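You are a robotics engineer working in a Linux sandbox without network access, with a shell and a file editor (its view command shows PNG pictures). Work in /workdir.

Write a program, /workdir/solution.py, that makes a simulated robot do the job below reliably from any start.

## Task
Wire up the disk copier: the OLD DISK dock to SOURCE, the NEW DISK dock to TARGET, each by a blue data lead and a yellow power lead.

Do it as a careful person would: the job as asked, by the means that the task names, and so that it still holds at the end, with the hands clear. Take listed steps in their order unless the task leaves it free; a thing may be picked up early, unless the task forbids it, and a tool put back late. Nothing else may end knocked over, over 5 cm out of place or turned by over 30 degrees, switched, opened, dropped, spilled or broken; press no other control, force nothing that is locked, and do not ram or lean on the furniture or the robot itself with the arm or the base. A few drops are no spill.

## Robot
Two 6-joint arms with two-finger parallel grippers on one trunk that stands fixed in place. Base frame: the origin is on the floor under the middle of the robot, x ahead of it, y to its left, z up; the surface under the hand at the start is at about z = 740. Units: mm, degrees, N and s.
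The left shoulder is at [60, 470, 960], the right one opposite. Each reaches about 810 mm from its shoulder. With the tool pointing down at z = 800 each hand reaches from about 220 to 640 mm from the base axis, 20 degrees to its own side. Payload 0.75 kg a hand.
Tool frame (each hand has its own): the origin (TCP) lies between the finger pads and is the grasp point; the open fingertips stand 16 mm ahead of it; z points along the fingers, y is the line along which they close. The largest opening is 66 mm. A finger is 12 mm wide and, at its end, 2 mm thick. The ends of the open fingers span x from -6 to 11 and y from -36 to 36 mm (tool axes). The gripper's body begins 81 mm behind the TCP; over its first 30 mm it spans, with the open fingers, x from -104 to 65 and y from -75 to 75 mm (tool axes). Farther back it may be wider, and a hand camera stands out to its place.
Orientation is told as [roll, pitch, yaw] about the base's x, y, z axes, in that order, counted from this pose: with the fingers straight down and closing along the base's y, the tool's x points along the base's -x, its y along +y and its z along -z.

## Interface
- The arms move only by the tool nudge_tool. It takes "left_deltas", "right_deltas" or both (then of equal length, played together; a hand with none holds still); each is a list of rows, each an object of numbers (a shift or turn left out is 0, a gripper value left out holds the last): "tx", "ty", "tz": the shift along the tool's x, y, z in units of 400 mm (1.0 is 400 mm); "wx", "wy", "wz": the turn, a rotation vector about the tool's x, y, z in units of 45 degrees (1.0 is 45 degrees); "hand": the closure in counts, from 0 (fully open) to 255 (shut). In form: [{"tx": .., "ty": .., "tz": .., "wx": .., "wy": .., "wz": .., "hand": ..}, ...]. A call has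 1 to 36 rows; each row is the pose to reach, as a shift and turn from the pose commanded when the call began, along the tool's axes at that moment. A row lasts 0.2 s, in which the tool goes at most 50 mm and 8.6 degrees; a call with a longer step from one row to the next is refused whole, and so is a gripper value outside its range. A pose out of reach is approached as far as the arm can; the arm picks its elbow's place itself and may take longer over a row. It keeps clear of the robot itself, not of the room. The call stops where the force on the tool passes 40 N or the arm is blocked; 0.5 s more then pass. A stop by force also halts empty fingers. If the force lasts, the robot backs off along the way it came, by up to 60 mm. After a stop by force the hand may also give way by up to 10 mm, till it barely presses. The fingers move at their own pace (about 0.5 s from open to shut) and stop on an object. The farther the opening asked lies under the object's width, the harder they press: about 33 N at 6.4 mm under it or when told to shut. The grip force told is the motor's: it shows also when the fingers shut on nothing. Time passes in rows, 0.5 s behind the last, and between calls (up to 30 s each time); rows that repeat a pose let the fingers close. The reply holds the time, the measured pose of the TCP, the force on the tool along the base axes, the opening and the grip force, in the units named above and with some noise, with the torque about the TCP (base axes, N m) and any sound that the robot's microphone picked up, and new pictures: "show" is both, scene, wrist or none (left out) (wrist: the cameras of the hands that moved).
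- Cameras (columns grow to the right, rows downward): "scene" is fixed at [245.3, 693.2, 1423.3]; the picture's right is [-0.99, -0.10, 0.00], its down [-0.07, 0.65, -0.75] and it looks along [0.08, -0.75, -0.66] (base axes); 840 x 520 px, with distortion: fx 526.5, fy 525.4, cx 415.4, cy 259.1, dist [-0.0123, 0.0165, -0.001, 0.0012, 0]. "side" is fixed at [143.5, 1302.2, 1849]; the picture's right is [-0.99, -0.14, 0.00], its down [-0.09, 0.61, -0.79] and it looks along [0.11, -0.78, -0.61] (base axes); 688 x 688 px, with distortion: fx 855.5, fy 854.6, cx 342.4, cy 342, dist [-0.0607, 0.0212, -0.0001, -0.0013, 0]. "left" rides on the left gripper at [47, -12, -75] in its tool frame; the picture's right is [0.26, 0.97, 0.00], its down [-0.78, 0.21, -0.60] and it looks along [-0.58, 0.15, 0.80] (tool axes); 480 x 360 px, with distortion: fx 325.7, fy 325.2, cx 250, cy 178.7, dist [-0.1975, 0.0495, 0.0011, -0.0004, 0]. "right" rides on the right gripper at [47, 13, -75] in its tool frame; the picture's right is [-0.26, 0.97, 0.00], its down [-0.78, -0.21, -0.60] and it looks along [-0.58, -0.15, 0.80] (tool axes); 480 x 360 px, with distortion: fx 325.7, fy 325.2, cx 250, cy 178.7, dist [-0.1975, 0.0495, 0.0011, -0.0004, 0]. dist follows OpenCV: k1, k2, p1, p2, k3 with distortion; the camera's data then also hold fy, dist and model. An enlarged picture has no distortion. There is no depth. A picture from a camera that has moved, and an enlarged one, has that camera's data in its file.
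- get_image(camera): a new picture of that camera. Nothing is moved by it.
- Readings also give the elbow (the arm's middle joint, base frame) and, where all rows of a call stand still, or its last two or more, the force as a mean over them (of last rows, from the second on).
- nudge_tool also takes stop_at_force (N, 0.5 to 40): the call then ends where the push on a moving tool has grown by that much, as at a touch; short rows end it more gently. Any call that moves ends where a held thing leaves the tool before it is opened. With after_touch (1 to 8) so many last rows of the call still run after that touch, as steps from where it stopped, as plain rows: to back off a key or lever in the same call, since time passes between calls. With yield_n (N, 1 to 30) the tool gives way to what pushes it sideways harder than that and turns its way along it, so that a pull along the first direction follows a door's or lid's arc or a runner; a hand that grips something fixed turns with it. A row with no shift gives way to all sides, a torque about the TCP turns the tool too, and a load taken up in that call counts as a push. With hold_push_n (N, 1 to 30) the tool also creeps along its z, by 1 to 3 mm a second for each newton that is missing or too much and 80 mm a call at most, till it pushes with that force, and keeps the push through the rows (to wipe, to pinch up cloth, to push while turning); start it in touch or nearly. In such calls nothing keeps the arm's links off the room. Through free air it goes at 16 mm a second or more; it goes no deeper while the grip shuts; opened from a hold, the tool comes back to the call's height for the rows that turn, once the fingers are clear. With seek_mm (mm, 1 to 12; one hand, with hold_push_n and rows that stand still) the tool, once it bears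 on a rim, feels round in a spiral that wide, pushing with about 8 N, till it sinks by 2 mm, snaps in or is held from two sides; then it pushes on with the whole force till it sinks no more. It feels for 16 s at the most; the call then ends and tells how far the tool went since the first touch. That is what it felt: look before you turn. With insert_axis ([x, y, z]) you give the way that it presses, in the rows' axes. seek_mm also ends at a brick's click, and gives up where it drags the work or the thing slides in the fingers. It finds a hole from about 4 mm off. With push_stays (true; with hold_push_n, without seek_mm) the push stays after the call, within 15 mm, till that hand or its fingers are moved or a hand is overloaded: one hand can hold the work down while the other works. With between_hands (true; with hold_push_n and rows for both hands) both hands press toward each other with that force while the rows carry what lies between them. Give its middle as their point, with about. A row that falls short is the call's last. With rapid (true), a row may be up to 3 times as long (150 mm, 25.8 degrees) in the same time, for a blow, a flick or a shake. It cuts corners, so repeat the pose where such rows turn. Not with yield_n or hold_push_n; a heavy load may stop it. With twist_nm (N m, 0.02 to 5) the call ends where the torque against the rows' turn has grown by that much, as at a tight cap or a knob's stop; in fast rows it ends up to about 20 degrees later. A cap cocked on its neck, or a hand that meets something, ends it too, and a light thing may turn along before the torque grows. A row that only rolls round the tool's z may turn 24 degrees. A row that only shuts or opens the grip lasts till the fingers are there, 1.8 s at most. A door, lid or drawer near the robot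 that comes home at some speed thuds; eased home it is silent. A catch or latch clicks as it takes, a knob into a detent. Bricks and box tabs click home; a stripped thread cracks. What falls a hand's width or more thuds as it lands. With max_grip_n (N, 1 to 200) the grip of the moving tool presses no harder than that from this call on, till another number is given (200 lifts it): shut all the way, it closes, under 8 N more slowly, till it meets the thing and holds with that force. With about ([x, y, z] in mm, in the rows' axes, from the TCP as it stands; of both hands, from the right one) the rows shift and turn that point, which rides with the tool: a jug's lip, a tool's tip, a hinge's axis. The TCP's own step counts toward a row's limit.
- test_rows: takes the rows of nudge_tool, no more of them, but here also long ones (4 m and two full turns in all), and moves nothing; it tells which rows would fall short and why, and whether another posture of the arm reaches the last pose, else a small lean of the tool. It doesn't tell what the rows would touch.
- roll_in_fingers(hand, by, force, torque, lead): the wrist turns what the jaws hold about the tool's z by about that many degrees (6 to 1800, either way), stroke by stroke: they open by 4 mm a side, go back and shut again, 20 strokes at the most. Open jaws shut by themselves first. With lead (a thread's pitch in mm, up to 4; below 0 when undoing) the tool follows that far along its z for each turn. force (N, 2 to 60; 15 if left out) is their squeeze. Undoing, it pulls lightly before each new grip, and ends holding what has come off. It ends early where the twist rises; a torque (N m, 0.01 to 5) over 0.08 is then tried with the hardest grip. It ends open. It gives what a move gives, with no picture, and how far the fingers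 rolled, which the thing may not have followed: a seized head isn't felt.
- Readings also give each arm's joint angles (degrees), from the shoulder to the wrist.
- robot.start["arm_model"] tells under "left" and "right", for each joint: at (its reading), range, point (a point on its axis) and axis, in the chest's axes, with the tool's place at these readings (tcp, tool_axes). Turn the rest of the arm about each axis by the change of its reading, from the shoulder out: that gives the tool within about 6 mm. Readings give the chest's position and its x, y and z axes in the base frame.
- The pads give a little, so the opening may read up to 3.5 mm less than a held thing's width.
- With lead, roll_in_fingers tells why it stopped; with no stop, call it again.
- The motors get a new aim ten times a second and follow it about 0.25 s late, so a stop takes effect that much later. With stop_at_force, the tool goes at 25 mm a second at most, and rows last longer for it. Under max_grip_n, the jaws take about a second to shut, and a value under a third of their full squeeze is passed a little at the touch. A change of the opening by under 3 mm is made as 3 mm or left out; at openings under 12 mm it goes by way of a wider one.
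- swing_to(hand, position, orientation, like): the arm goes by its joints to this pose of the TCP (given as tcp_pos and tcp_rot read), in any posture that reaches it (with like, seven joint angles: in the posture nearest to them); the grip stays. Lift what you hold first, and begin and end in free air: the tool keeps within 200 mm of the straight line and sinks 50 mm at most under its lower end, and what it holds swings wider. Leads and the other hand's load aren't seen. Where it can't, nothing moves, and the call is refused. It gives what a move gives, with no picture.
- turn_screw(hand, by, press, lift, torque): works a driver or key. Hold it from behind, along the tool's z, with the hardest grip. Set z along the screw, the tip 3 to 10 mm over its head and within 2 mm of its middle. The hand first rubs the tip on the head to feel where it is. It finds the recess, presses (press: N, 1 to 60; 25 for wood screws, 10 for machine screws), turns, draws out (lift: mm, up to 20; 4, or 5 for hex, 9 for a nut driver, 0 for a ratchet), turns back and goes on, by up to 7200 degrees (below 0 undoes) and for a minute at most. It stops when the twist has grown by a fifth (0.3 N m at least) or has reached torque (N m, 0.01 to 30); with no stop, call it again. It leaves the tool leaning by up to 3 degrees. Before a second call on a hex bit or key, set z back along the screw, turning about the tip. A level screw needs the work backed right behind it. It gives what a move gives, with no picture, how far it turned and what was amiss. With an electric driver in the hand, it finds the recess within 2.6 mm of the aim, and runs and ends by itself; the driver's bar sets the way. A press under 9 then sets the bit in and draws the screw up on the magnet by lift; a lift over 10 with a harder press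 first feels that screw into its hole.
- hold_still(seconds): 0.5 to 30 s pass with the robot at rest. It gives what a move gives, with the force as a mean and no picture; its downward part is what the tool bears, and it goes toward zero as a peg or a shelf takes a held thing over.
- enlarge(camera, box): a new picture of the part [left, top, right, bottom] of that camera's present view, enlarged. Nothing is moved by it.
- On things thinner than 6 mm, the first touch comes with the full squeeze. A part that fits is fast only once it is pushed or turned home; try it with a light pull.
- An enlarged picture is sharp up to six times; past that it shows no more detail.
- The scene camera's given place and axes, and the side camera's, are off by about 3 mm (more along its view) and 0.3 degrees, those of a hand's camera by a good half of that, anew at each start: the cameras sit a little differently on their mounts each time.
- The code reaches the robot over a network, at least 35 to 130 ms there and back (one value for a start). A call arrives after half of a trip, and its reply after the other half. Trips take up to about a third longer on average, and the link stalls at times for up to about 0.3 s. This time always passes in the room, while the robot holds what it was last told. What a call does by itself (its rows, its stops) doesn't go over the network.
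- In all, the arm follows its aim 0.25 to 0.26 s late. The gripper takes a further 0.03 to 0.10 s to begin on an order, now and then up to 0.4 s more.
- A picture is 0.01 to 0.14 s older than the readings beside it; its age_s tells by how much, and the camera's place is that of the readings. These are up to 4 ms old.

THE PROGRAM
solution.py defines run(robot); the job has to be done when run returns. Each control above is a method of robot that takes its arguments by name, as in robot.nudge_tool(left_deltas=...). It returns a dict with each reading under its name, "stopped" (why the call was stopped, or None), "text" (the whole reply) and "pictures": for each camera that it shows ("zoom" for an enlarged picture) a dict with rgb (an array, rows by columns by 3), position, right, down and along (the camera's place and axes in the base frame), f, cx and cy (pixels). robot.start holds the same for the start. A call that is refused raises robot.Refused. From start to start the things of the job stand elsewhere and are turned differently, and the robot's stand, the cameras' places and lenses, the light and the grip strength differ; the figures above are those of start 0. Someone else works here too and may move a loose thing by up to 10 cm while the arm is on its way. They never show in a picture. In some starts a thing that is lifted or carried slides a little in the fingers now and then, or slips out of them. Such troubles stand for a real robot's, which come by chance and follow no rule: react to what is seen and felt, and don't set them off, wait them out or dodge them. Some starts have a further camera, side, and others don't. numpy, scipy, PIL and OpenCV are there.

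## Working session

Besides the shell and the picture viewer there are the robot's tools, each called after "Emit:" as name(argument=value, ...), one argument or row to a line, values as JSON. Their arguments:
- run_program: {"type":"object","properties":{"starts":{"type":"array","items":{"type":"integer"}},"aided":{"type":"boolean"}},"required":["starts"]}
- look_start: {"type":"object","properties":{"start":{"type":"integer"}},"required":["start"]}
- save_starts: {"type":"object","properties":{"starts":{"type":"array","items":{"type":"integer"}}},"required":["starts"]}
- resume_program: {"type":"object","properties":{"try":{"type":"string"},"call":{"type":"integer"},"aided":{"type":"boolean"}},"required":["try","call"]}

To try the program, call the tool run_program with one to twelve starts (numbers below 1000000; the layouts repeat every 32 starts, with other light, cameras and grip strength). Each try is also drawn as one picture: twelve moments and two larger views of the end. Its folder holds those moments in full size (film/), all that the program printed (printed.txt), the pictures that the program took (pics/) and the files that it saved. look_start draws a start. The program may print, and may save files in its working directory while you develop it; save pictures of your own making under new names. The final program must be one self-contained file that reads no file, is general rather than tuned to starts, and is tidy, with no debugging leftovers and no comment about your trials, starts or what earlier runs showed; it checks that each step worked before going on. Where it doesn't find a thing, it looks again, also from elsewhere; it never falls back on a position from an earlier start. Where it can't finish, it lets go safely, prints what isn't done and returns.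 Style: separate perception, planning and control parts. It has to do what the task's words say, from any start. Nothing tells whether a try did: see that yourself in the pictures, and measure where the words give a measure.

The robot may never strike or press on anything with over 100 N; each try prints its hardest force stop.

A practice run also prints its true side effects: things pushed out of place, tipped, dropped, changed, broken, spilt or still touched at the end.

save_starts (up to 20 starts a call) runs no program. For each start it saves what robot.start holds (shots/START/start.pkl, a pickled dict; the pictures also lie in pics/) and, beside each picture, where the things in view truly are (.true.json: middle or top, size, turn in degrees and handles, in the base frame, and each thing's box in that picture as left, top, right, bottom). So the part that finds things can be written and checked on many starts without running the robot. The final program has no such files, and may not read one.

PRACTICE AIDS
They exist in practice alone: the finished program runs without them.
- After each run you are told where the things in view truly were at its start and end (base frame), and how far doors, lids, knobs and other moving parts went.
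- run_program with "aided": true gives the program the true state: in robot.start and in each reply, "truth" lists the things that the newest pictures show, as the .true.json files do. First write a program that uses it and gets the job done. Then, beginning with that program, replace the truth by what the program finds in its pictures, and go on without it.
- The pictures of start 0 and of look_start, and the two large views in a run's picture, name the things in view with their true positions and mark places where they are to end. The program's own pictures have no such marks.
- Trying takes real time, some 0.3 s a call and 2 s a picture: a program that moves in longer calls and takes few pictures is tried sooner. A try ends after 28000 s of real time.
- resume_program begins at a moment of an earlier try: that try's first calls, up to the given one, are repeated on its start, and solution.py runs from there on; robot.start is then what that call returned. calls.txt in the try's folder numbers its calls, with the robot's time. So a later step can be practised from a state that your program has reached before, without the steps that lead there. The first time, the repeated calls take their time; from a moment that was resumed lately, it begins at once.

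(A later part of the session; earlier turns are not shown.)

```bash
cd /workdir && cat src/g_planning.py
```

```text
# ======================================================================================
# Planning
# ======================================================================================

SIDES = {"left": 1, "right": -1}
ENTRY_DISTANCE = 100.0
DRAG_HEIGHT = 14.0


def other_side(side):
    return next(other for other in SIDES if other != side)


def backed(tool, distance):
    """A tool's pose drawn back along its fingers."""
    return tool.shifted(-tool.R[:, 2] * distance)


def hold_pose(kind, lean, shift, flipped=False, rise=1.2):
    """A plug's pose in the axes of a tool whose fingertips are shift ahead of its middle, rise over its underside."""
    tool = tool_pose([0, 0, 0], lean, np.pi * flipped)
    tips = tool([(-6, 0, 16), (8, 0, 16)])
    tool.p = EX * (shift - tips[:, 0].mean()) - EZ * (PLUGS[kind].height / 2 - rise + tips[:, 2].min())
    return tool.inverse()


def grip_frame(plug):
    """The frame by which the fingers take a loose plug: rolled with it as far as the table leaves them room."""
    shape, roll = PLUGS[plug.kind], plug.roll
    if plug.kind == "power" or plug.on_edge:
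        roll = wrapped(4 * roll) / 4
    height, reach = max(plug.pose.p[2] - TABLE_Z, shape.height / 2), shape.width / 2 + 8
    follow = np.clip(abs(roll) - 5 * DEG, 0, np.arcsin(min((height - 3) / reach, 0.55)))
    raised = max(0.0, reach * np.sin(follow) + shape.height / 2 - height)
    along = plug.pose.R[:, 0]
    across = unit(np.cross(EZ, along))
    level = Pose(np.c_[along, across, np.cross(along, across)], plug.pose.p)
    return level @ Pose(turn(EX * follow * np.sign(roll))) @ Pose(p=EZ * raised)


def pinched(hold):
    """A plug's pose in the tool's axes once the pads have centred and squared it."""
    along, across = unit(hold.R[:, 0] * [1, 0, 1]), EY * np.sign(hold.R[1, 1])
    return Pose(np.c_[along, across, np.cross(along, across)], hold.p * [1, 0, 1])


def flat_frame(point, way, kind):
    """The frame of a plug that would lie flat at a point, heading this way."""
    return Pose(turn(EZ * np.arctan2(way[1], way[0])), [*point[:2], TABLE_Z + PLUGS[kind].height / 2])


def clutter_cost(tool, opening, obstacles):
    """How badly the fingers would meet other things as they come and shut: 0 if clear, 3 if they catch one."""
    x, y, z = tool.inverse()(obstacles[:, :3]).T
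    radius, firmness = obstacles[:, 3:].T
    height = np.clip(16 - z, 0, 75)
    tips = np.maximum.reduce([1.6 * (z - 15.5), np.abs(x - 1) - 7, np.abs(y) - opening / 2 - 2])
    wedges = np.maximum.reduce([z - 13, np.abs(x - 1) - 7 - 0.3 * height,
                                np.abs(y) - opening / 2 - 2 - np.minimum(0.47 * height, 27)])
    costs = [weight * np.clip(1 - (gap - radius) / 3.5, 0, 2.5)
             for gap, weight in ((tips, np.maximum(firmness, 1.8)), (wedges, firmness))]
    return float(np.max(costs, initial=0.0))


def link_of(label):
    return next(link for link in LINKS if label in link)


def mate(label):
    """The label of the socket that is to be joined to this one."""
    return next(other for other in link_of(label) if other != label)


def strain(label, tail, other_tail):
    """How ill a lead lies with the end meant for a socket here: looped over itself, or dragged and twisted."""
    to_its_side = (tail[1] - other_tail[1]) * (1 if label == link_of(label)[0] else -1)
    return np.clip((100 - to_its_side) / 50, 0, 2) + np.clip((np.hypot(*(tail - other_tail)[:2]) - 255) / 40, 0, 2.5)


def hanging_cord(first, last):
    """Seen from above, a cord between two sockets: the farther apart they are, the sooner it bends inward."""
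    wide = np.clip((np.linalg.norm(last - first) - 140) / 100, 0, 1)
    straight, inward, depth = EX * (125 - 83 * wide), (last - first) * 0.165 * wide, EX * 136
    points = np.array([first, first - straight, first - depth + inward, last - depth - inward, last - straight, last])
    t = np.linspace(0, 1, 90)[:, None, None]
    while points.shape[-2] > 1:
        points = points[..., :-1, :] * (1 - t) + points[..., 1:, :] * t
    return points[:, 0]


@dataclass
class Grasp:
    """A way to take a plug, by its body or its cord: the tool's pose, the plug's pose in its axes, the opening."""
    cost: float
    tool: Pose
    hold: Pose
    opening: float
    by_cord: bool = False


@dataclass
class Step:
    """A plug, the socket it is meant for, a hand and a grasp, and maybe a spot on the table to go to first."""
    cost: float
    plug: Plug
    label: str
    side: str
    grasp: Grasp
    spot: Pose = None


class Planner:
    """Chooses the next step from what lies on the table and from what has been tried."""

    SOCKET_LEANS = np.radians([26, 31, 21, 16, 36])
    MOVING_LEANS = np.radians([20, 5, 35, -10, -25])
    EASY = 0.9
    # How far before the boxes, and to either side of the copier, things may be put.
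    TABLE_DEPTH, TABLE_HALF_WIDTH = 235.0, 330.0

    def __init__(self, world):
        self.world = world
        self.failed_grasps = []
        self.moves, self.tippings = Counter(), 0
        self.hand = hand_points(24.0)

    def note_move(self, step):
        if step.spot is not None:
            self.moves[step.label, step.plug.kind, step.grasp.by_cord] += 1
            self.tippings += step.plug.on_edge and not step.grasp.by_cord

    def note_failure(self, step):
        self.failed_grasps.append(step.grasp.tool)

    def reach_cost(self, side, *tools):
        """How awkward these poses are for an arm, and the ways between them; infinite beyond its reach."""
        model, cost = self.world.kinematics[side], 0.0
        joints = model.zero
        between = [a.moved(a.twist_to(b) * share) for a, b in zip(tools, tools[1:]) for share in (1 / 3, 2 / 3, 1)]
        for tool in [tools[0], *between]:
            joints = model.inverse(tool, joints)
            elbow, roll, wrist = joints[2:5] / DEG
            if (np.linalg.norm(model.forward(joints)[0].p - tool.p) > 1 or elbow < 24 or wrist < 7 or abs(roll) > 120
                    or (joints != model.within_range(joints, 6 * DEG)).any()):
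                return np.inf
            cost = max(cost, (45 - elbow) / 40, (20 - wrist) / 40)
        return cost

    def reachable(self, side, tool):
        """The pose, shifted toward the arm's own side as far as its reach needs."""
        poses = (tool.shifted(EY * SIDES[side] * shift) for shift in range(0, 200, 15))
        return next((pose for pose in poses if self.reach_cost(side, pose) < 0.3), tool)

    def clearance(self, tool):
        """How far the hand stays from the boxes and the disks, and its body from the table."""
        gaps = [tool(self.hand[self.hand[:, 2] < -60])[:, 2].min() - TABLE_Z - 8]
        for name in self.world.found:
            u, v, out = (self.world.face(name).inverse() @ tool)(self.hand).T
            gaps += [np.maximum.reduce([out + near, -out - far, np.abs(u) - half, v - height]).min()
                     for near, far, half, height in BLOCKS[name]]
        return min(gaps)

    def way(self, side, joints, start, goal):
        """Poses that lead to a goal clear of the boxes, with the hand turning the way round that its joints allow."""
        model, way = self.world.kinematics[side], []
        change = wrapped(model.inverse(goal, model.zero)) - joints
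        count = 1 + int(max(np.abs(change).max() / (19 * DEG), np.linalg.norm(goal.p - start.p) / 75))
        for share in np.linspace(0, 1, count + 1):
            pose = Pose(model.forward(joints + change * share)[0].R, start.p + (goal.p - start.p) * share)
            detours = (pose.shifted(distance * (0.8 * EZ - 0.6 * EX)) for distance in range(0, 150, 15))
            if 0 < share < 1 or (count > 1 and self.clearance(pose) < 25):
                way.append(next((detour for detour in detours if self.clearance(detour) > 25), pose))
        return way + [goal]

    def socket_cost(self, side, label, kind, hold):
        """How well a plug held in this way can be pushed home by this arm."""
        tool = self.world.seat(label, kind) @ hold.inverse()
        clearance = self.clearance(tool)
        if clearance < 1.5:
            return np.inf
        room_to_swivel = self.clearance(self.world.seat(label, kind) @ Pose(turn(EY * 4 * DEG)) @ hold.inverse())
        return self.reach_cost(side, tool) + max(0.0, (5 - clearance) / 10) + 0.2 * (room_to_swivel < 2)

    def socket_hold(self, side, label, kind):
        """The best hold for an arm on a plug that is in a socket."""
        holds = [hold_pose(kind, lean, 0) for lean in self.SOCKET_LEANS]
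        return min(holds, key=lambda hold: self.socket_cost(side, label, kind, hold))

    def other_viewpoint(self, side, tool):
        """A pose from which the hand's camera sees what lies before the fingers from the side."""
        poses = [backed(tool, distance) @ Pose(turn(EZ * roll * DEG))
                 for distance in (25, 60) for roll in (85, -85, 50, -50)]
        free = (pose for pose in poses if self.clearance(pose) > 15 and self.reach_cost(side, tool, pose) < np.inf)
        return next(free, backed(tool, 60))

    def lift_for(self, step, layout):
        """The shift that lifts a plug: along the fingers, or straight up if that would scoop up a cord behind it."""
        tool = step.grasp.tool
        x, y, _ = step.plug.pose.inverse()(layout.obstacles(step.plug, own_cord=False)[:, :3]).T
        on_its_way = np.abs(y) < 15
        raised = tool.shifted(0.85 * ENTRY_DISTANCE * EZ)
        if ((on_its_way & (x > -90) & (x < -15)).any() and not (on_its_way & (x > 0) & (x < 30)).any()
                and self.clearance(raised) > 8 and self.reach_cost(step.side, tool, raised) < 0.45):
            return raised.p - tool.p
        return backed(tool, ENTRY_DISTANCE).p - tool.p

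    def _rated(self, candidates, width, rooms, obstacles, by_cord=False):
        """Grasps for those candidates (a cost, a tool's pose and a hold) that keep off the boxes, best first."""
        grasps = []
        for cost, tool, hold in candidates:
            near = obstacles[np.linalg.norm(obstacles[:, :3] - tool.p, axis=1) < 110]
            wary = (1 + 0.5 * sum(np.linalg.norm(other.p - tool.p) < 15 for other in self.failed_grasps)) / 30
            hindrance, opening = min((clutter_cost(tool, width + room, near) + wary * (rooms[0] - room), width + room)
                                     for room in rooms)
            if all(self.clearance(backed(tool, distance)) > 4 for distance in (0, 50, ENTRY_DISTANCE)):
                grasps.append(Grasp(cost + hindrance + self._failure_cost(tool), tool, hold, opening, by_cord))
        return sorted(grasps, key=lambda grasp: grasp.cost)

    def _body_grasps(self, plug, obstacles, holds):
        """The ways to take a plug where it lies, for holds that are given with their costs."""
        frame = grip_frame(plug)
        candidates = [(cost, frame @ hold.inverse(), hold) for cost, hold in holds]
        return self._rated(candidates, PLUGS[plug.kind].width, (18, 12, 7), obstacles)

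    def _socket_grasps(self, plug, obstacles):
        """The ways to take a plug so that it can be pushed home."""
        holds = [(0.06 * rank + 0.04 * (2.5 - shift), hold_pose(plug.kind, lean, shift))
                 for rank, lean in enumerate(self.SOCKET_LEANS) for shift in (2.5, 0, -3, -6)]
        return self._body_grasps(plug, obstacles, holds)

    def _moving_grasps(self, plug, obstacles):
        """The ways to take a plug just to move it; a high grip stays above a cord that lies against it."""
        holds = []
        for flipped, shift in itertools.product((False, True), (0, 5, -5, 10, -10, -14)):
            cost = 0.04 * abs(shift) + 0.2 * flipped
            holds += [(cost + 0.06 * rank, hold_pose(plug.kind, lean, shift, flipped))
                      for rank, lean in enumerate(self.MOVING_LEANS)]
            if abs(shift) <= 5:
                holds.append((cost + 0.4, hold_pose(plug.kind, 0, shift, flipped, rise=4.8)))
        return self._body_grasps(plug, obstacles, holds)

    def _pinches(self, plug, layout):
        """The ways to take a plug by its cord, with the fingertips on the table."""
        cord, candidates = layout.cord_from(plug), []
        middle = cord[0] + unit(cord[0] - cord[3]) * np.linalg.norm(PLUGS[plug.kind].tail)
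        for index, lean, flipped in itertools.product((4, 8, 12, 17, 23, 30, 38), (0, 15), (False, True)):
            frame = flat_frame(cord[index], cord[index - 2] - cord[index + 2], plug.kind).shifted(-2.5 * EZ)
            tool = frame @ hold_pose(plug.kind, lean * DEG, 0, flipped).inverse()
            hold = tool.inverse() @ flat_frame(middle, middle - cord[index], plug.kind)
            candidates.append((index / 50 + lean / 100 + 0.1 * flipped, tool, hold))
        return self._rated(candidates, 2 * PLUGS[plug.kind].cord_radius, (20, 13), layout.obstacles(plug, False), True)

    def _failure_cost(self, tool):
        """A grasp that is like one which has failed costs more."""
        twists = [tool.twist_to(other) for other in self.failed_grasps]
        return sum(0.8 * np.exp(-np.sum((twist[:3] / 6) ** 2) - np.sum((twist[3:] / 0.25) ** 2)) for twist in twists)

    def _seated(self, label, kind):
        return Plug(kind, self.world.seat(label, kind), socket=label)

    def _direct_step(self, plug, label, layout):
        """The best way to take a plug straight to a socket, or None."""
        if plug.on_edge:
            return None
        best = None
        for grasp in self._socket_grasps(plug, layout.obstacles(plug)):
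            if best is not None and grasp.cost >= best.cost:
                break
            goal = self.world.socket(label, plug.kind).shifted(-EX * 60) @ grasp.hold.inverse()
            for side in SIDES:
                cost = grasp.cost + self.socket_cost(side, label, plug.kind, grasp.hold)
                if cost < np.inf:
                    cost += self.reach_cost(side, grasp.tool, backed(grasp.tool, ENTRY_DISTANCE), goal)
                if cost < (np.inf if best is None else best.cost):
                    best = Step(cost, plug, label, side, grasp)
        return best

    def _strains(self, plug, label, tail):
        """How ill a lead would lie with this plug's tail here: at once, and after its other end is plugged in."""
        later = 0.0 if plug.partner.socket else strain(mate(label), self._seated(mate(label), plug.kind).tail, tail)
        return strain(label, tail, plug.partner.tail) + later

    def _ranked(self, spots, plug, label, layout):
        """Those spots on the table from which a plug can go straight to a socket, with their costs, best first."""
        shape, socket, rated = PLUGS[plug.kind], self.world.socket(label, plug.kind), []
        obstacles, hold = layout.obstacles(plug, own_cord=False), hold_pose(plug.kind, self.SOCKET_LEANS[0], 2.5)
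        for spot in spots:
            tail, heading = spot(shape.tail), Plug(plug.kind, spot).heading
            crowding = np.linalg.norm(obstacles[:, None, :2] - spot(np.outer([-20, 0, 20], EX))[:, :2], axis=2)
            cost = (np.clip((30 - crowding.min(initial=np.inf)) / 12, 0, 3) + self._strains(plug, label, tail)
                    + abs(spot.p[1] - socket.p[1]) / 1500 + abs(heading) / 9 + abs(wrapped(heading - plug.heading)) / 20
                    + max(0.0, spot.p[0] - self.world.front + 80) / 40 + 2 * layout.within_loop(spot.p, link_of(label)))
            taut = plug.partner.socket and np.linalg.norm(tail - plug.partner.tail) > 0.85 * CORD_LENGTH
            aside, back = abs(spot.p[1] - self.world.face("copier").p[1]), self.world.front - spot.p[0]
            if aside < self.TABLE_HALF_WIDTH and back < self.TABLE_DEPTH and not taut:
                rated.append((cost, spot))
        sides = [side for side in SIDES if self.socket_cost(side, label, plug.kind, hold) < np.inf]
        return (item for item in sorted(rated, key=lambda item: item[0])
                if any(self.reach_cost(side, item[1] @ hold.inverse()) < 0.2 for side in sides))

    def _spots(self, plug, label, layout):
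        """The best places to lay a plug down on its way to a socket, with their costs."""
        middle = self.world.socket(label, plug.kind).p[1]
        places = itertools.product((80, 105, 130, 155), range(-240, 241, 20), np.radians([0, -35, 35, -70, 70]))
        spots = [flat_frame([self.world.front - back, middle + y], [np.cos(heading), np.sin(heading)], plug.kind)
                 for back, y, heading in places]
        return list(itertools.islice(self._ranked(spots, plug, label, layout), 40))

    def _first_reached(self, spots, plug, side, tool, hold):
        """The best of the spots that a hand can carry a plug to; one held on edge is let go half tipped over."""
        tipping = (-1) ** self.tippings
        tips = [Pose(turn(EX * sign * 45 * DEG), EZ * 10) for sign in (tipping, -tipping)] if plug.on_edge else [Pose()]
        for tip, (cost, spot) in itertools.product(tips, spots):
            goal = spot @ tip @ hold.inverse()
            if self.clearance(goal) > 5 and self.reach_cost(side, tool, goal) < 0.45:
                return cost, spot @ tip
        return None, None

    def spot_for(self, step, layout, tool, hold):
        """Where a hand should put the plug of a step that it can't finish, or None."""
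        return self._first_reached(self._spots(step.plug, step.label, layout), step.plug, step.side, tool, hold)[1]

    def _moving_step(self, plug, label, layout, spots):
        """The best way to lay a plug down on one of the spots, or None."""
        grasps, best = self._moving_grasps(plug, layout.obstacles(plug)), None
        for grasp, side in itertools.product(grasps[:40] if spots else [], SIDES):
            cost = grasp.cost + 0.7 + 0.5 * self.moves[label, plug.kind, False]
            if best is not None and cost + spots[0][0] > best.cost - 0.2:
                break
            if self.reach_cost(side, grasp.tool, backed(grasp.tool, ENTRY_DISTANCE)) < 0.45:
                spot_cost, spot = self._first_reached(spots, plug, side, grasp.tool, grasp.hold)
                if spot is not None and (best is None or cost + spot_cost < best.cost):
                    best = Step(cost + spot_cost, plug, label, side, grasp, spot)
        return best

    def _drag_spots(self, plug, grasp, cord):
        """Where a plug may be drawn to, with the fingers still over the table and the rest of the cord still slack."""
        rest = cord[np.argmin(np.linalg.norm(cord - grasp.tool.p, axis=1)):]
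        slack = 0.85 * np.linalg.norm(np.diff(rest, axis=0), axis=1).sum()
        for angle, length in itertools.product((0, 20, -20, 40, -40, 60, -60), (45, 70, 95)):
            spot = grasp.tool @ grasp.hold @ Pose(turn(EZ * angle * DEG)) @ Pose(p=-EX * length)
            end = (spot @ grasp.hold.inverse()).p
            if end[0] > self.world.front - self.TABLE_DEPTH and np.linalg.norm(end - plug.partner.tail) < slack:
                yield spot

    def _dragging_step(self, plug, label, layout, limit):
        """The best way, if it costs less than the limit, to draw a plug into the clear by its cord; else None."""
        obstacles, best = layout.obstacles(plug, own_cord=False), None
        for grasp in self._pinches(plug, layout):
            cost = grasp.cost + 1.3 + 0.7 * self.moves[label, plug.kind, True]
            if cost > limit:
                break
            entry = backed(grasp.tool, ENTRY_DISTANCE)
            sides = [side for side in SIDES if self.reach_cost(side, grasp.tool, entry) < 0.45]
            spots = self._drag_spots(plug, grasp, layout.cord_from(plug)) if sides else []
            for spot_cost, spot in self._ranked(spots, plug, label, layout):
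                if cost + spot_cost > limit:
                    break
                first, last = (tool.shifted(DRAG_HEIGHT * EZ) for tool in (grasp.tool, spot @ grasp.hold.inverse()))
                way = [first.moved(first.twist_to(last) * share) for share in np.linspace(0, 1, 9)]
                total = cost + spot_cost + 0.4 * max(clutter_cost(tool, 4, obstacles) for tool in way)
                able = [side for side in sides if total < limit and self.reach_cost(side, first, last) < 0.45]
                if able and self.clearance(last) > 10:
                    best, limit = Step(total, plug, label, able[0], grasp, spot), total
        return best

    def _lifting_step(self, plug, label, layout):
        """The best way to take a plug by its body, to the socket or to a better spot on the table; or None."""
        direct = self._direct_step(plug, label, layout)
        handy = direct is not None and direct.cost < self.EASY
        if direct is not None and not plug.partner.socket:
            direct.cost += strain(label, self._seated(label, plug.kind).tail, plug.partner.tail)
        if handy and direct.cost < self.EASY:
            return direct
        moving = self._moving_step(plug, label, layout, self._spots(plug, label, layout))
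        if handy and moving is not None:
            tails = plug.tail, moving.spot(PLUGS[plug.kind].tail)
            if self._strains(plug, label, tails[1]) > self._strains(plug, label, tails[0]) - 0.15:
                return direct
        return min(filter(None, (direct, moving)), key=lambda step: step.cost, default=None)

    def step_for(self, plug, label, layout):
        """The best step toward getting this plug into this socket, or None.

        Lifted out of another link's loop, a plug would hook its cord round that lead, so it is rather drawn out.
        """
        step = self._lifting_step(plug, label, layout)
        if step is None:
            return self._dragging_step(plug, label, layout, np.inf)
        if layout.within_loop(plug.pose.p, link_of(label)):
            step.cost += 4.0
        elif step.grasp.cost < self.EASY:
            return step
        return self._dragging_step(plug, label, layout, step.cost) or step

    def _lead_for(self, layout, link, kind):
        """The lead that is begun in these sockets, or else the free one that lies on their side."""
        leads, outward = layout.leads(kind), 1 if link == LINKS[0] else -1
        seated = [plug for plug in layout.plugs if plug.kind == kind and plug.socket in link]
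        if seated:
            return next((lead for lead in leads if seated[0] in lead and
                         all(plug.socket in (*link, None) for plug in lead) and len(seated) == 1), None)
        free = [lead for lead in leads[::outward] if not any(plug.socket for plug in lead)]
        if free and (len(leads) == 2 or outward * (free[0][0].pose.p + free[0][1].pose.p
                                                   - 2 * self.world.face("copier").p)[1] > 160):
            return free[0]
        return None

    def _foreseen(self, layout, link, kind):
        """The layout with a lead hanging between the sockets of a link."""
        start, end = (self._seated(label, kind) for label in link)
        start.partner, end.partner, cord = end, start, hanging_cord(start.tail, end.tail)
        return layout.plus([start, end], {start: np.c_[cord[:, :2], cord_heights(start, end, len(cord))]})

    def _difficulty(self, plug, layout, pose):
        """How hard a plug would be to take to a socket if it had this pose: from 0 to 3."""
        grasps = self._socket_grasps(replace(plug, pose=pose), layout.obstacles(plug, own_cord=False))
        return min([grasp.cost for grasp in grasps[:1]] + [3.0])

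    def _hindrance(self, plug, layout, foreseen):
        """How much harder a plug is to take in a foreseen layout than it is now."""
        return self._difficulty(plug, foreseen, plug.pose) - self._difficulty(plug, layout, plug.pose)

    def _partner_hindrance(self, plug, label, layout):
        """How much harder a lead's other end is to take once this one has gone to its socket and swung it round."""
        seated, partner = self._seated(label, plug.kind), plug.partner
        if layout.within_loop(partner.pose.p, link_of(label)):
            return 6.0
        swing = np.clip((plug.pose.p - seated.pose.p)[1] / 250, -0.5, 0.5)
        later = self._difficulty(partner, layout.plus([seated]), partner.pose @ Pose(turn(EZ * swing)))
        return max(0.0, later - self._difficulty(partner, layout, partner.pose))

    def _is_pinned(self, plug, link, layout):
        """Whether a lead of the other link lies on this end's cord, and would be carried along with it."""
        fellows = [end for kind in PLUGS for end in self._lead_for(layout, link, kind) or []]
        return any(lower is plug and upper not in fellows for upper, lower in layout.overlaps)

    def _opening_cost(self, layout, lead, link):
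        """What speaks against beginning this lead now: plugs that it would hang over, and leads that lie on it."""
        foreseen = self._foreseen(layout, link, lead[0].kind)
        hindrance = sum(self._hindrance(plug, layout, foreseen)
                        for plug in layout.plugs if not plug.socket and plug not in lead)
        return (1.5 + 0.7 * hindrance + 2.5 * sum(lower in lead for _, lower in layout.overlaps)
                + 5.5 * any(self._is_pinned(plug, link, layout) for plug in lead))

    def _clearing_step(self, step, wishes, layout):
        """A step that first takes a plug away which the lead of the given step would hang over, or None."""
        foreseen = self._foreseen(layout, link_of(step.label), step.plug.kind)
        for _, plug, label in wishes:
            untouched = plug not in (step.plug, step.plug.partner) and not self.moves[label, plug.kind, False]
            free = untouched and not self._is_pinned(plug, link_of(label), layout)
            if free and self._hindrance(plug, layout, foreseen) > 1.3:
                spots = [(cost, spot) for cost, spot in self._spots(plug, label, foreseen)
                         if self._difficulty(plug, foreseen, spot) < 0.3]
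                moving = self._moving_step(plug, label, layout, spots)
                if moving is not None and moving.grasp.cost < self.EASY and moving.cost < 2.5:
                    return moving
        return None

    def next_step(self, layout, near_link):
        """The best step of all, or None. A lead that is begun comes first, and then those of the nearer link."""
        wishes = []
        for link, kind in itertools.product(LINKS, PLUGS):
            lead = self._lead_for(layout, link, kind) or []
            loose = [plug for plug in lead if not plug.socket]
            if len(loose) == 1:
                wishes.append((0.0, loose[0], mate(loose[0].partner.socket)))
            elif loose:
                cost = self._opening_cost(layout, lead, link) + 0.8 * (link != near_link)
                wishes += [(cost + 0.7 * self._partner_hindrance(plug, label, layout), plug, label)
                           for plug, label in zip(lead, link)]
        best = None
        for cost, plug, label in sorted(wishes, key=lambda wish: wish[0]):
            step = self.step_for(plug, label, layout) if best is None or cost < best.cost else None
            if step is not None and (best is None or step.cost + cost < best.cost):
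                best = replace(step, cost=step.cost + cost)
        if best is None or best.plug.partner.socket:
            return best
        return self._clearing_step(best, wishes, layout) or best

    def undoing_step(self, layout):
        """A step that pulls out a plug whose lead can't join the right two sockets from there, or None."""
        seated = {(plug.socket, plug.kind): plug for plug in layout.plugs if plug.socket and plug.partner}
        for (label, kind), plug in sorted(seated.items(), key=lambda item: "DISK" in item[0][0]):
            wrong = plug.partner.socket not in (None, mate(label))
            if (wrong or seated.get((mate(label), kind), plug.partner) is not plug.partner) and not layout.doubt[kind]:
                side = self.side_for(label, kind)
                hold = self.socket_hold(side, label, kind)
                grasp = Grasp(0.0, plug.pose @ hold.inverse(), hold, PLUGS[kind].width + 14)
                step = Step(0.0, plug, mate(plug.partner.socket) if wrong else label, side, grasp)
                step.spot = self.spot_for(step, layout, grasp.tool, hold)
                if step.spot is not None:
                    return step
        return None

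    def side_for(self, label, kind):
        """The arm that reaches a socket best."""
        return "left" if self.world.socket(label, kind).p[1] > 0 else "right"
```

```bash
cd /workdir && cat src/h_control.py src/j_job.py
```

```text
# ======================================================================================
# Control: one arm
# ======================================================================================

class Setback(Exception):
    """A step that didn't work out; the robot lets go, looks again and plans anew."""


# A fit that breaks down on an odd picture is met like any other setback.
TROUBLES = (Setback, ValueError, IndexError, cv2.error)


class Arm:
    """Moves one hand to true poses, allowing for the errors of its readings and the friction of its joints."""

    # How far each joint trails its command when it turns, how much more it sags at work than at the start,
    # and its stiffness (N mm per radian).
    FRICTION = np.radians([0.28, 0.85, 0.65, 0.22, 0.35, 0.4])
    SAG = np.radians([0, -0.35, 0.15, 0, -0.1, 0])
    STIFFNESS = np.array([1250, 4600, 4000, 1100, 2200, 500]) / DEG
    # The first joint gives no more torque once it trails by about this much.
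    MOST_LEAD = 6.8 * DEG

    def __init__(self, robot, planner, side):
        self.robot, self.planner, self.world, self.side = robot, planner, planner.world, side
        self.model = self.world.kinematics[side]
        self._read(robot.start)
        self.command, self.command_known, self.settled = self.read_tool, True, True
        picture = robot.start["pictures"][side]
        self.mount = self.given_mount = self.read_tool.inverse() @ self._camera_pose(picture)
        self.lens = self.view(picture)
        self.calibrate(self.lens)

    @staticmethod
    def _camera_pose(picture):
        return Pose(squared_up(np.transpose([picture[k] for k in ("right", "down", "along")])), picture["position"])

    def _call(self, control, **arguments):
        """Calls one of the robot's controls; a refusal is a setback."""
        try:
            return control(**arguments)
        except self.robot.Refused as refusal:
            raise Setback(f"refused: {refusal}") from refusal

    def _read(self, reply):
        self.reply = reply
        self.read_tool = Pose.from_reading(reply[self.side + "_tcp_pos"], reply[self.side + "_tcp_rot"])
        self.joints = self.model.fit(self.read_tool, reply[self.side + "_joint angles"])
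        self.opening = reply[self.side + "_grip_width"]
        self.force = np.array(reply[self.side + "_ft_force"])

    @property
    def tool(self):
        """Where the tool truly is."""
        return self.read_tool.moved(self.world.error(self.side, self.joints))

    def view(self, picture):
        read_tool = self._camera_pose(picture) @ self.given_mount.inverse()
        return View(picture, self.side, self.joints, read_tool, self.mount)

    @property
    def calibrated(self):
        return self.mount is not self.given_mount

    def calibrate(self, view):
        """Finds where the camera truly sits on the hand, if the open fingertips stand out in this picture."""
        self.mount = self.lens.mount = locate_camera(view) or self.mount

    def settle(self):
        """Waits till the soft joints have stopped creeping, so that a picture agrees with the readings."""
        if not self.settled:
            self._read(self._call(self.robot.hold_still, seconds=0.7))
            self.settled = True

    def look(self):
        return self.view(self._call(self.robot.get_image, camera=self.side)["pictures"][self.side])

    def zoom(self, point, radius):
        """An enlarged picture round a point given in the tool's axes."""
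        seen = self.mount.inverse()(point)
        half = np.clip(radius * self.lens.K[0, 0] / np.linalg.norm(seen), 30, 170) * np.array([4 / 3, 1])
        middle = np.clip(self.lens.pixels(seen), half, [self.lens.width, self.lens.height] - half)
        box = [int(edge) for edge in (*(middle - half), *(middle + half))]
        return self.view(self._call(self.robot.enlarge, camera=self.side, box=box)["pictures"]["zoom"])

    def joints_for(self, pose, near=None):
        """The joint readings, near the given or else the present ones, at which the tool truly has this pose."""
        joints = self.model.inverse(pose, self.joints if near is None else near)
        for _ in range(2):
            joints = self.model.inverse(pose.moved(-self.world.error(self.side, joints)), joints)
        return joints

    def _play(self, commands, pace, opening=None, **options):
        """Plays the commanded poses, cut into rows of at most pace mm; tells whether they ran to their end."""
        poses, last = [], self.command
        for command in commands:
            twist = last.twist_to(command)
            count = max(1, int(np.ceil(max(np.linalg.norm(twist[:3]) / pace, np.linalg.norm(twist[3:]) / (7 * DEG)))))
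            poses += [last.moved(twist * (i + 1) / count) for i in range(count)]
            last = command
        for first in range(0, len(poses), 36):
            rows = []
            for pose in poses[first:first + 36]:
                local = self.command.inverse() @ pose
                row = dict(zip(("tx", "ty", "tz", "wx", "wy", "wz"),
                               np.r_[local.p / 400, turn_vector(local.R) / (45 * DEG)].tolist()))
                if opening is not None:
                    row["hand"] = round(255 * (1 - opening / FULL_OPENING))
                rows.append(row)
            self._read(self._call(self.robot.nudge_tool, **{self.side + "_deltas": rows}, **options))
            self.command, self.settled = pose, False
            if self.reply["stopped"]:
                self.command, self.command_known = self.read_tool, False
                return False
            if "out of reach" in self.reply["text"]:
                self.command_known = False
        return True

    def renew_command(self):
        """In free air: measures the command, if a row that ended early has left it unknown.

        The joints come to rest at it once from either side, so that their friction cancels out.
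        """
        if not self.command_known:
            self.command_known, command, rests = True, self.command, []
            joints = self.model.inverse(command, self.joints)
            for swing in (4 * DEG, -4 * DEG):
                self._play([self.model.forward(joints + swing)[0]] * 3 + [command] * 3, 30.0)
                rests.append(self.joints)
            if self.command_known:
                self.command = self.model.forward(np.mean(rests, axis=0) + self.SAG)[0]

    def _lead(self, joints, before):
        """By how much the command has to lead joints that come from the angles before."""
        return self.SAG + self.FRICTION * np.tanh((joints - before) / (0.1 * DEG))

    def _command(self, joints, before):
        """The command that brings the joints from the angles before to these."""
        return self.model.forward(self.model.within_range(joints + self._lead(joints, before), 2.5 * DEG))[0]

    def move(self, *poses, pace=40.0, opening=None, **options):
        """Goes through true poses along straight lines."""
        way = [self.joints]
        for pose in poses:
            way.append(self.joints_for(pose, way[-1]))
        commands = [self._command(joints, before) for before, joints in zip(way, way[1:])]
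        if not self._play(commands, pace, opening, **options):
            raise Setback(self.reply["stopped"])

    def travel(self, pose, pace=40.0, opening=None):
        """Goes through free air to a pose."""
        self.move(*self.planner.way(self.side, self.joints, self.tool, pose), pace=pace, opening=opening)

    def approach(self, pose, run_up, opening=None):
        """Comes to a pose from run_up before it, always in the same way, so that it always errs alike."""
        start, end = self.joints_for(pose.shifted(run_up)), self.joints_for(pose)
        first, last = self._command(start, end), self._command(end, start)
        steps = [first.moved(first.twist_to(last) * share) for share in (0.25, 0.5, 0.75, 1, 1)]
        self._play([first] * 3 + steps, 30.0, opening)

    def rehearse(self, pose, run_up, tolerance, tries, opening=None):
        """Repeats an approach until it ends near enough; returns the twist that makes up for its error."""
        trim = np.zeros(6)
        for attempt in range(tries):
            self.approach(pose.moved(trim), run_up, opening)
            error = pose.twist_to(self.tool)
            if self.reply["stopped"] or np.linalg.norm(error[:3]) > 15:
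                raise Setback("the hand is held back")
            trim -= error * (0.7 if attempt else 1.0)
            if np.linalg.norm(np.cross(error[:3], unit(run_up))) < tolerance:
                break
        return trim

    def push(self, pose, force, point):
        """Holds the tool at a pose and presses at a point of it, with as much sideways as the first joint needs."""
        joints = self.joints_for(pose)
        lead = self._lead(joints, self.joints_for(pose.shifted(-10 * unit(force))))
        jacobian = carried_twist(pose.p, pose(point))[:3] @ self.model.forward(joints)[1]
        give = jacobian.T / self.STIFFNESS[:, None]
        lead = lead + give @ force
        sideways = (np.clip(lead[0], -self.MOST_LEAD, self.MOST_LEAD) - lead[0]) / give[0, 1]
        self._play([self.model.forward(joints + lead + give[:, 1] * sideways)[0]] * 2, 15.0)

    def rest(self):
        """Stops pressing on anything."""
        self._play([self.model.forward(self.joints + self.SAG)[0]] * 2, 30.0)

    def grip(self, opening, **options):
        self._play([self.command] * 2, 40.0, opening, **options)

    def heard(self, sound):
        return any(line.startswith("heard") and sound in line for line in self.reply["text"].splitlines())


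# ======================================================================================
# The job
# ======================================================================================

class Job:
    """Finds the boxes, then looks, plans and moves one plug at a time until all four leads are home."""

    ROUNDS = 60
    # The places from which the left hand looks over the table (the right one opposite), and its swings there.
    EYES = [(280, 90, 1110), (330, 150, 1080), (240, 60, 1060)]
    SWINGS = np.radians([22, 0, -26, -50])
    NEAR_LINKS = dict(zip(SIDES, LINKS))

    def __init__(self, robot):
        self.world = World({side: Kinematics(robot.start, side) for side in SIDES})
        self.planner = Planner(self.world)
        self.arms = {side: Arm(robot, self.planner, side) for side in SIDES}
        self.parked, self.layout, self.finished = set(), None, False
        # The links and kinds that are seen to be joined by one lead, and the sockets whose plugs are seen to be home.
        self.wired, self.home = set(), set()
        # The hand that looks next, whether it was called over for a step, and the looks since the last step.
        self.side, self.called_over, self.fruitless = "left", False, 0

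    def lift(self, side):
        arm = self.arms[side]
        if arm.tool.p[2] < TABLE_Z + 140:
            arm.move(backed(arm.tool, 60))

    def park(self, side):
        if side not in self.parked:
            self.lift(side)
            self.arms[side].travel(tool_pose([300, 400 * SIDES[side], TABLE_Z + 280]), opening=FULL_OPENING)
            self.arms[side].renew_command()
            self.parked.add(side)

    def take_turn(self, side):
        """Gives one arm the table to itself."""
        self.park(other_side(side))
        self.parked.discard(side)
        return self.arms[side]

    def survey(self, side):
        """Finds the copier and the dock on this side by their print, and learns the arm's errors from them."""
        arm, sign, world = self.take_turn(side), SIDES[side], self.world
        self.lift(side)
        for x, y in ((330, 200), (300, 100), (300, 300)):
            if not arm.calibrated:
                arm.travel(tool_pose([x, sign * y, TABLE_Z + 200], -15 * DEG), opening=FULL_OPENING)
                arm.calibrate(arm.look())
        names = []
        for faces, places in ((["old dock", "new dock"], (250, 340, 160)), (["copier"], (40, 130, -30))):
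            for x, y in itertools.product((350, 300, 390), places):
                pose = tool_pose([x, sign * y, TABLE_Z + 150], 20 * DEG)
                arm.travel(self.planner.reachable(side, pose), opening=FULL_OPENING)
                arm.settle()
                name = world.discover(arm.look(), faces)
                if name is not None:
                    names.append(name)
                    break
        for name in reversed(names):
            for offset, lean, yaw in (((-95, 45, 65), 25, -15), ((-110, 5, 105), 12, 20)):
                place = world.face(name).p + np.multiply(offset, [1, sign, 1])
                arm.move(self.planner.reachable(side, tool_pose(place, lean * DEG, sign * yaw * DEG)))
                arm.settle()
                world.observe(arm.look())

    def look_over_table(self, side, eye):
        """Maps the leads from one point, and notes which are in their sockets."""
        arm, sign, views = self.take_turn(side), SIDES[side], []
        turns = [turn(EX * sign * swing) @ tool_pose([0, 0, 0], -20 * DEG).R for swing in self.SWINGS]
        poses = [Pose(axes, np.multiply(eye, [1, sign, 1]) - axes @ arm.mount.p) for axes in turns]
        self.lift(side)
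        for pose in poses:
            arm.travel(pose, opening=FULL_OPENING)
            views.append(arm.look())
        arm.renew_command()
        self.layout = Layout(TableMap([self.world.shot(view) for view in views]), self.world, self.layout)
        for crossing in self.layout.crossings():
            self.layout.overlaps.append(crossing.plugs[::1 if self._first_is_upper(arm, poses, crossing) else -1])
        near, filled = self.NEAR_LINKS[side], {(plug.socket, plug.kind) for plug in self.layout.plugs}
        self.home -= {(label, kind) for label in near for kind in PLUGS} - filled
        self.wired = {(link, kind) for link, kind in self.wired if link != near} | self.layout.wired()

    def _first_is_upper(self, arm, poses, crossing):
        """Whether the first lead of a crossing lies on the second; leads of one colour need a closer look."""
        first, second = crossing.plugs
        if first.kind != second.kind:
            return self.layout.first_shows_whole(crossing)
        arm.travel(max(poses, key=lambda pose: room_in_view(arm.lens, (pose @ arm.mount).inverse()(crossing.point))))
        shot = self.world.shot(arm.zoom(arm.tool.inverse()(crossing.point), 14))
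        return first_is_on_top(shot, first.kind, crossing.point, crossing.ways)

    def _handler(self, side, kind):
        return Handler(self.take_turn(side), kind)

    def carry_out(self, step):
        plug, handler = step.plug, self._handler(step.side, step.plug.kind)
        try:
            for revisions in itertools.count():
                if plug.socket or step.grasp.by_cord or handler.examine(step, self.layout.table.eye):
                    break
                revised = self.planner.step_for(plug, step.label, self.layout)
                if revised is None or revisions == 2:
                    raise Setback("the plug lies out of the fingers' reach")
                step, handler = revised, self._handler(revised.side, plug.kind)
            self.planner.note_move(step)
            if handler.perform(step, self.layout):
                self.home.add((step.label, plug.kind))
        except TROUBLES as trouble:
            print(f"Trying again: {trouble}")
            self.planner.note_failure(step)
            handler.recover(step, self.layout)

    def check_all(self):
        """Looks at each plug from near by, and pushes home any that stands out."""
        self.home = set()
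        for label, kind in sorted(SOCKETS, key=lambda socket: self.world.socket(*socket).p[1]):
            handler = self._handler(self.planner.side_for(label, kind), kind)
            try:
                if handler.make_sure(label):
                    self.home.add((label, kind))
            except TROUBLES:
                handler.recover()
        self.wired = {(link, kind) for link, kind in self.wired if all((label, kind) in self.home for label in link)}
        self.finished = not self.undone()

    def _choose_step(self):
        """The step to take after a look over the table; None if it is better to look again."""
        step = self.planner.next_step(self.layout, self.NEAR_LINKS[self.side])
        if step is None and self.fruitless >= 3:
            step = self.planner.undoing_step(self.layout)
        if step is None:
            self.fruitless += 1
            self.side = other_side(self.side) if self.fruitless % 2 else self.side
        elif self.layout.doubt[step.plug.kind] and step.plug.partner.socket and self.fruitless < 2:
            self.fruitless += 1
        elif step.label not in self.NEAR_LINKS[self.side] and not self.called_over:
            self.side, self.called_over = other_side(self.side), True
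        else:
            return step
        return None

    def _round(self):
        """Looks over the table and takes one step, or checks the finished work."""
        if self.world.doubted:
            self.world.forget_doubted()
            for side in reversed(SIDES):
                self.survey(side)
            if self.world.doubted:
                self.fruitless += 4
                return
        self.look_over_table(self.side, self.EYES[self.fruitless % len(self.EYES)])
        if len(self.wired) == len(LINKS) * len(PLUGS):
            self.fruitless += 1
            self.check_all()
            return
        step = self._choose_step()
        if step is not None:
            self.carry_out(step)
            self.side = next(side for side, link in self.NEAR_LINKS.items() if step.label in link)
            self.called_over, self.fruitless = False, 0

    def work(self):
        for _ in range(self.ROUNDS):
            try:
                self._round()
            except TROUBLES as trouble:
                print(f"Looking again: {trouble}")
                self.fruitless += 1
                for arm in self.arms.values():
                    arm.rest()
            if self.finished or self.fruitless > 8:
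                return

    def undone(self):
        return [f"{kind} lead between {link[0]} and {link[1]}" for link in LINKS for kind in PLUGS
                if (link, kind) not in self.wired or any((label, kind) not in self.home for label in link)]


def run(robot):
    job = Job(robot)
    try:
        job.work()
    except Setback as trouble:
        print(f"Stopping: {trouble}")
    for side in SIDES:
        with suppress(Setback):
            job.park(side)
    undone = job.undone()
    print("Not done: " + "; ".join(undone) if undone else "All four leads are plugged in.")
```

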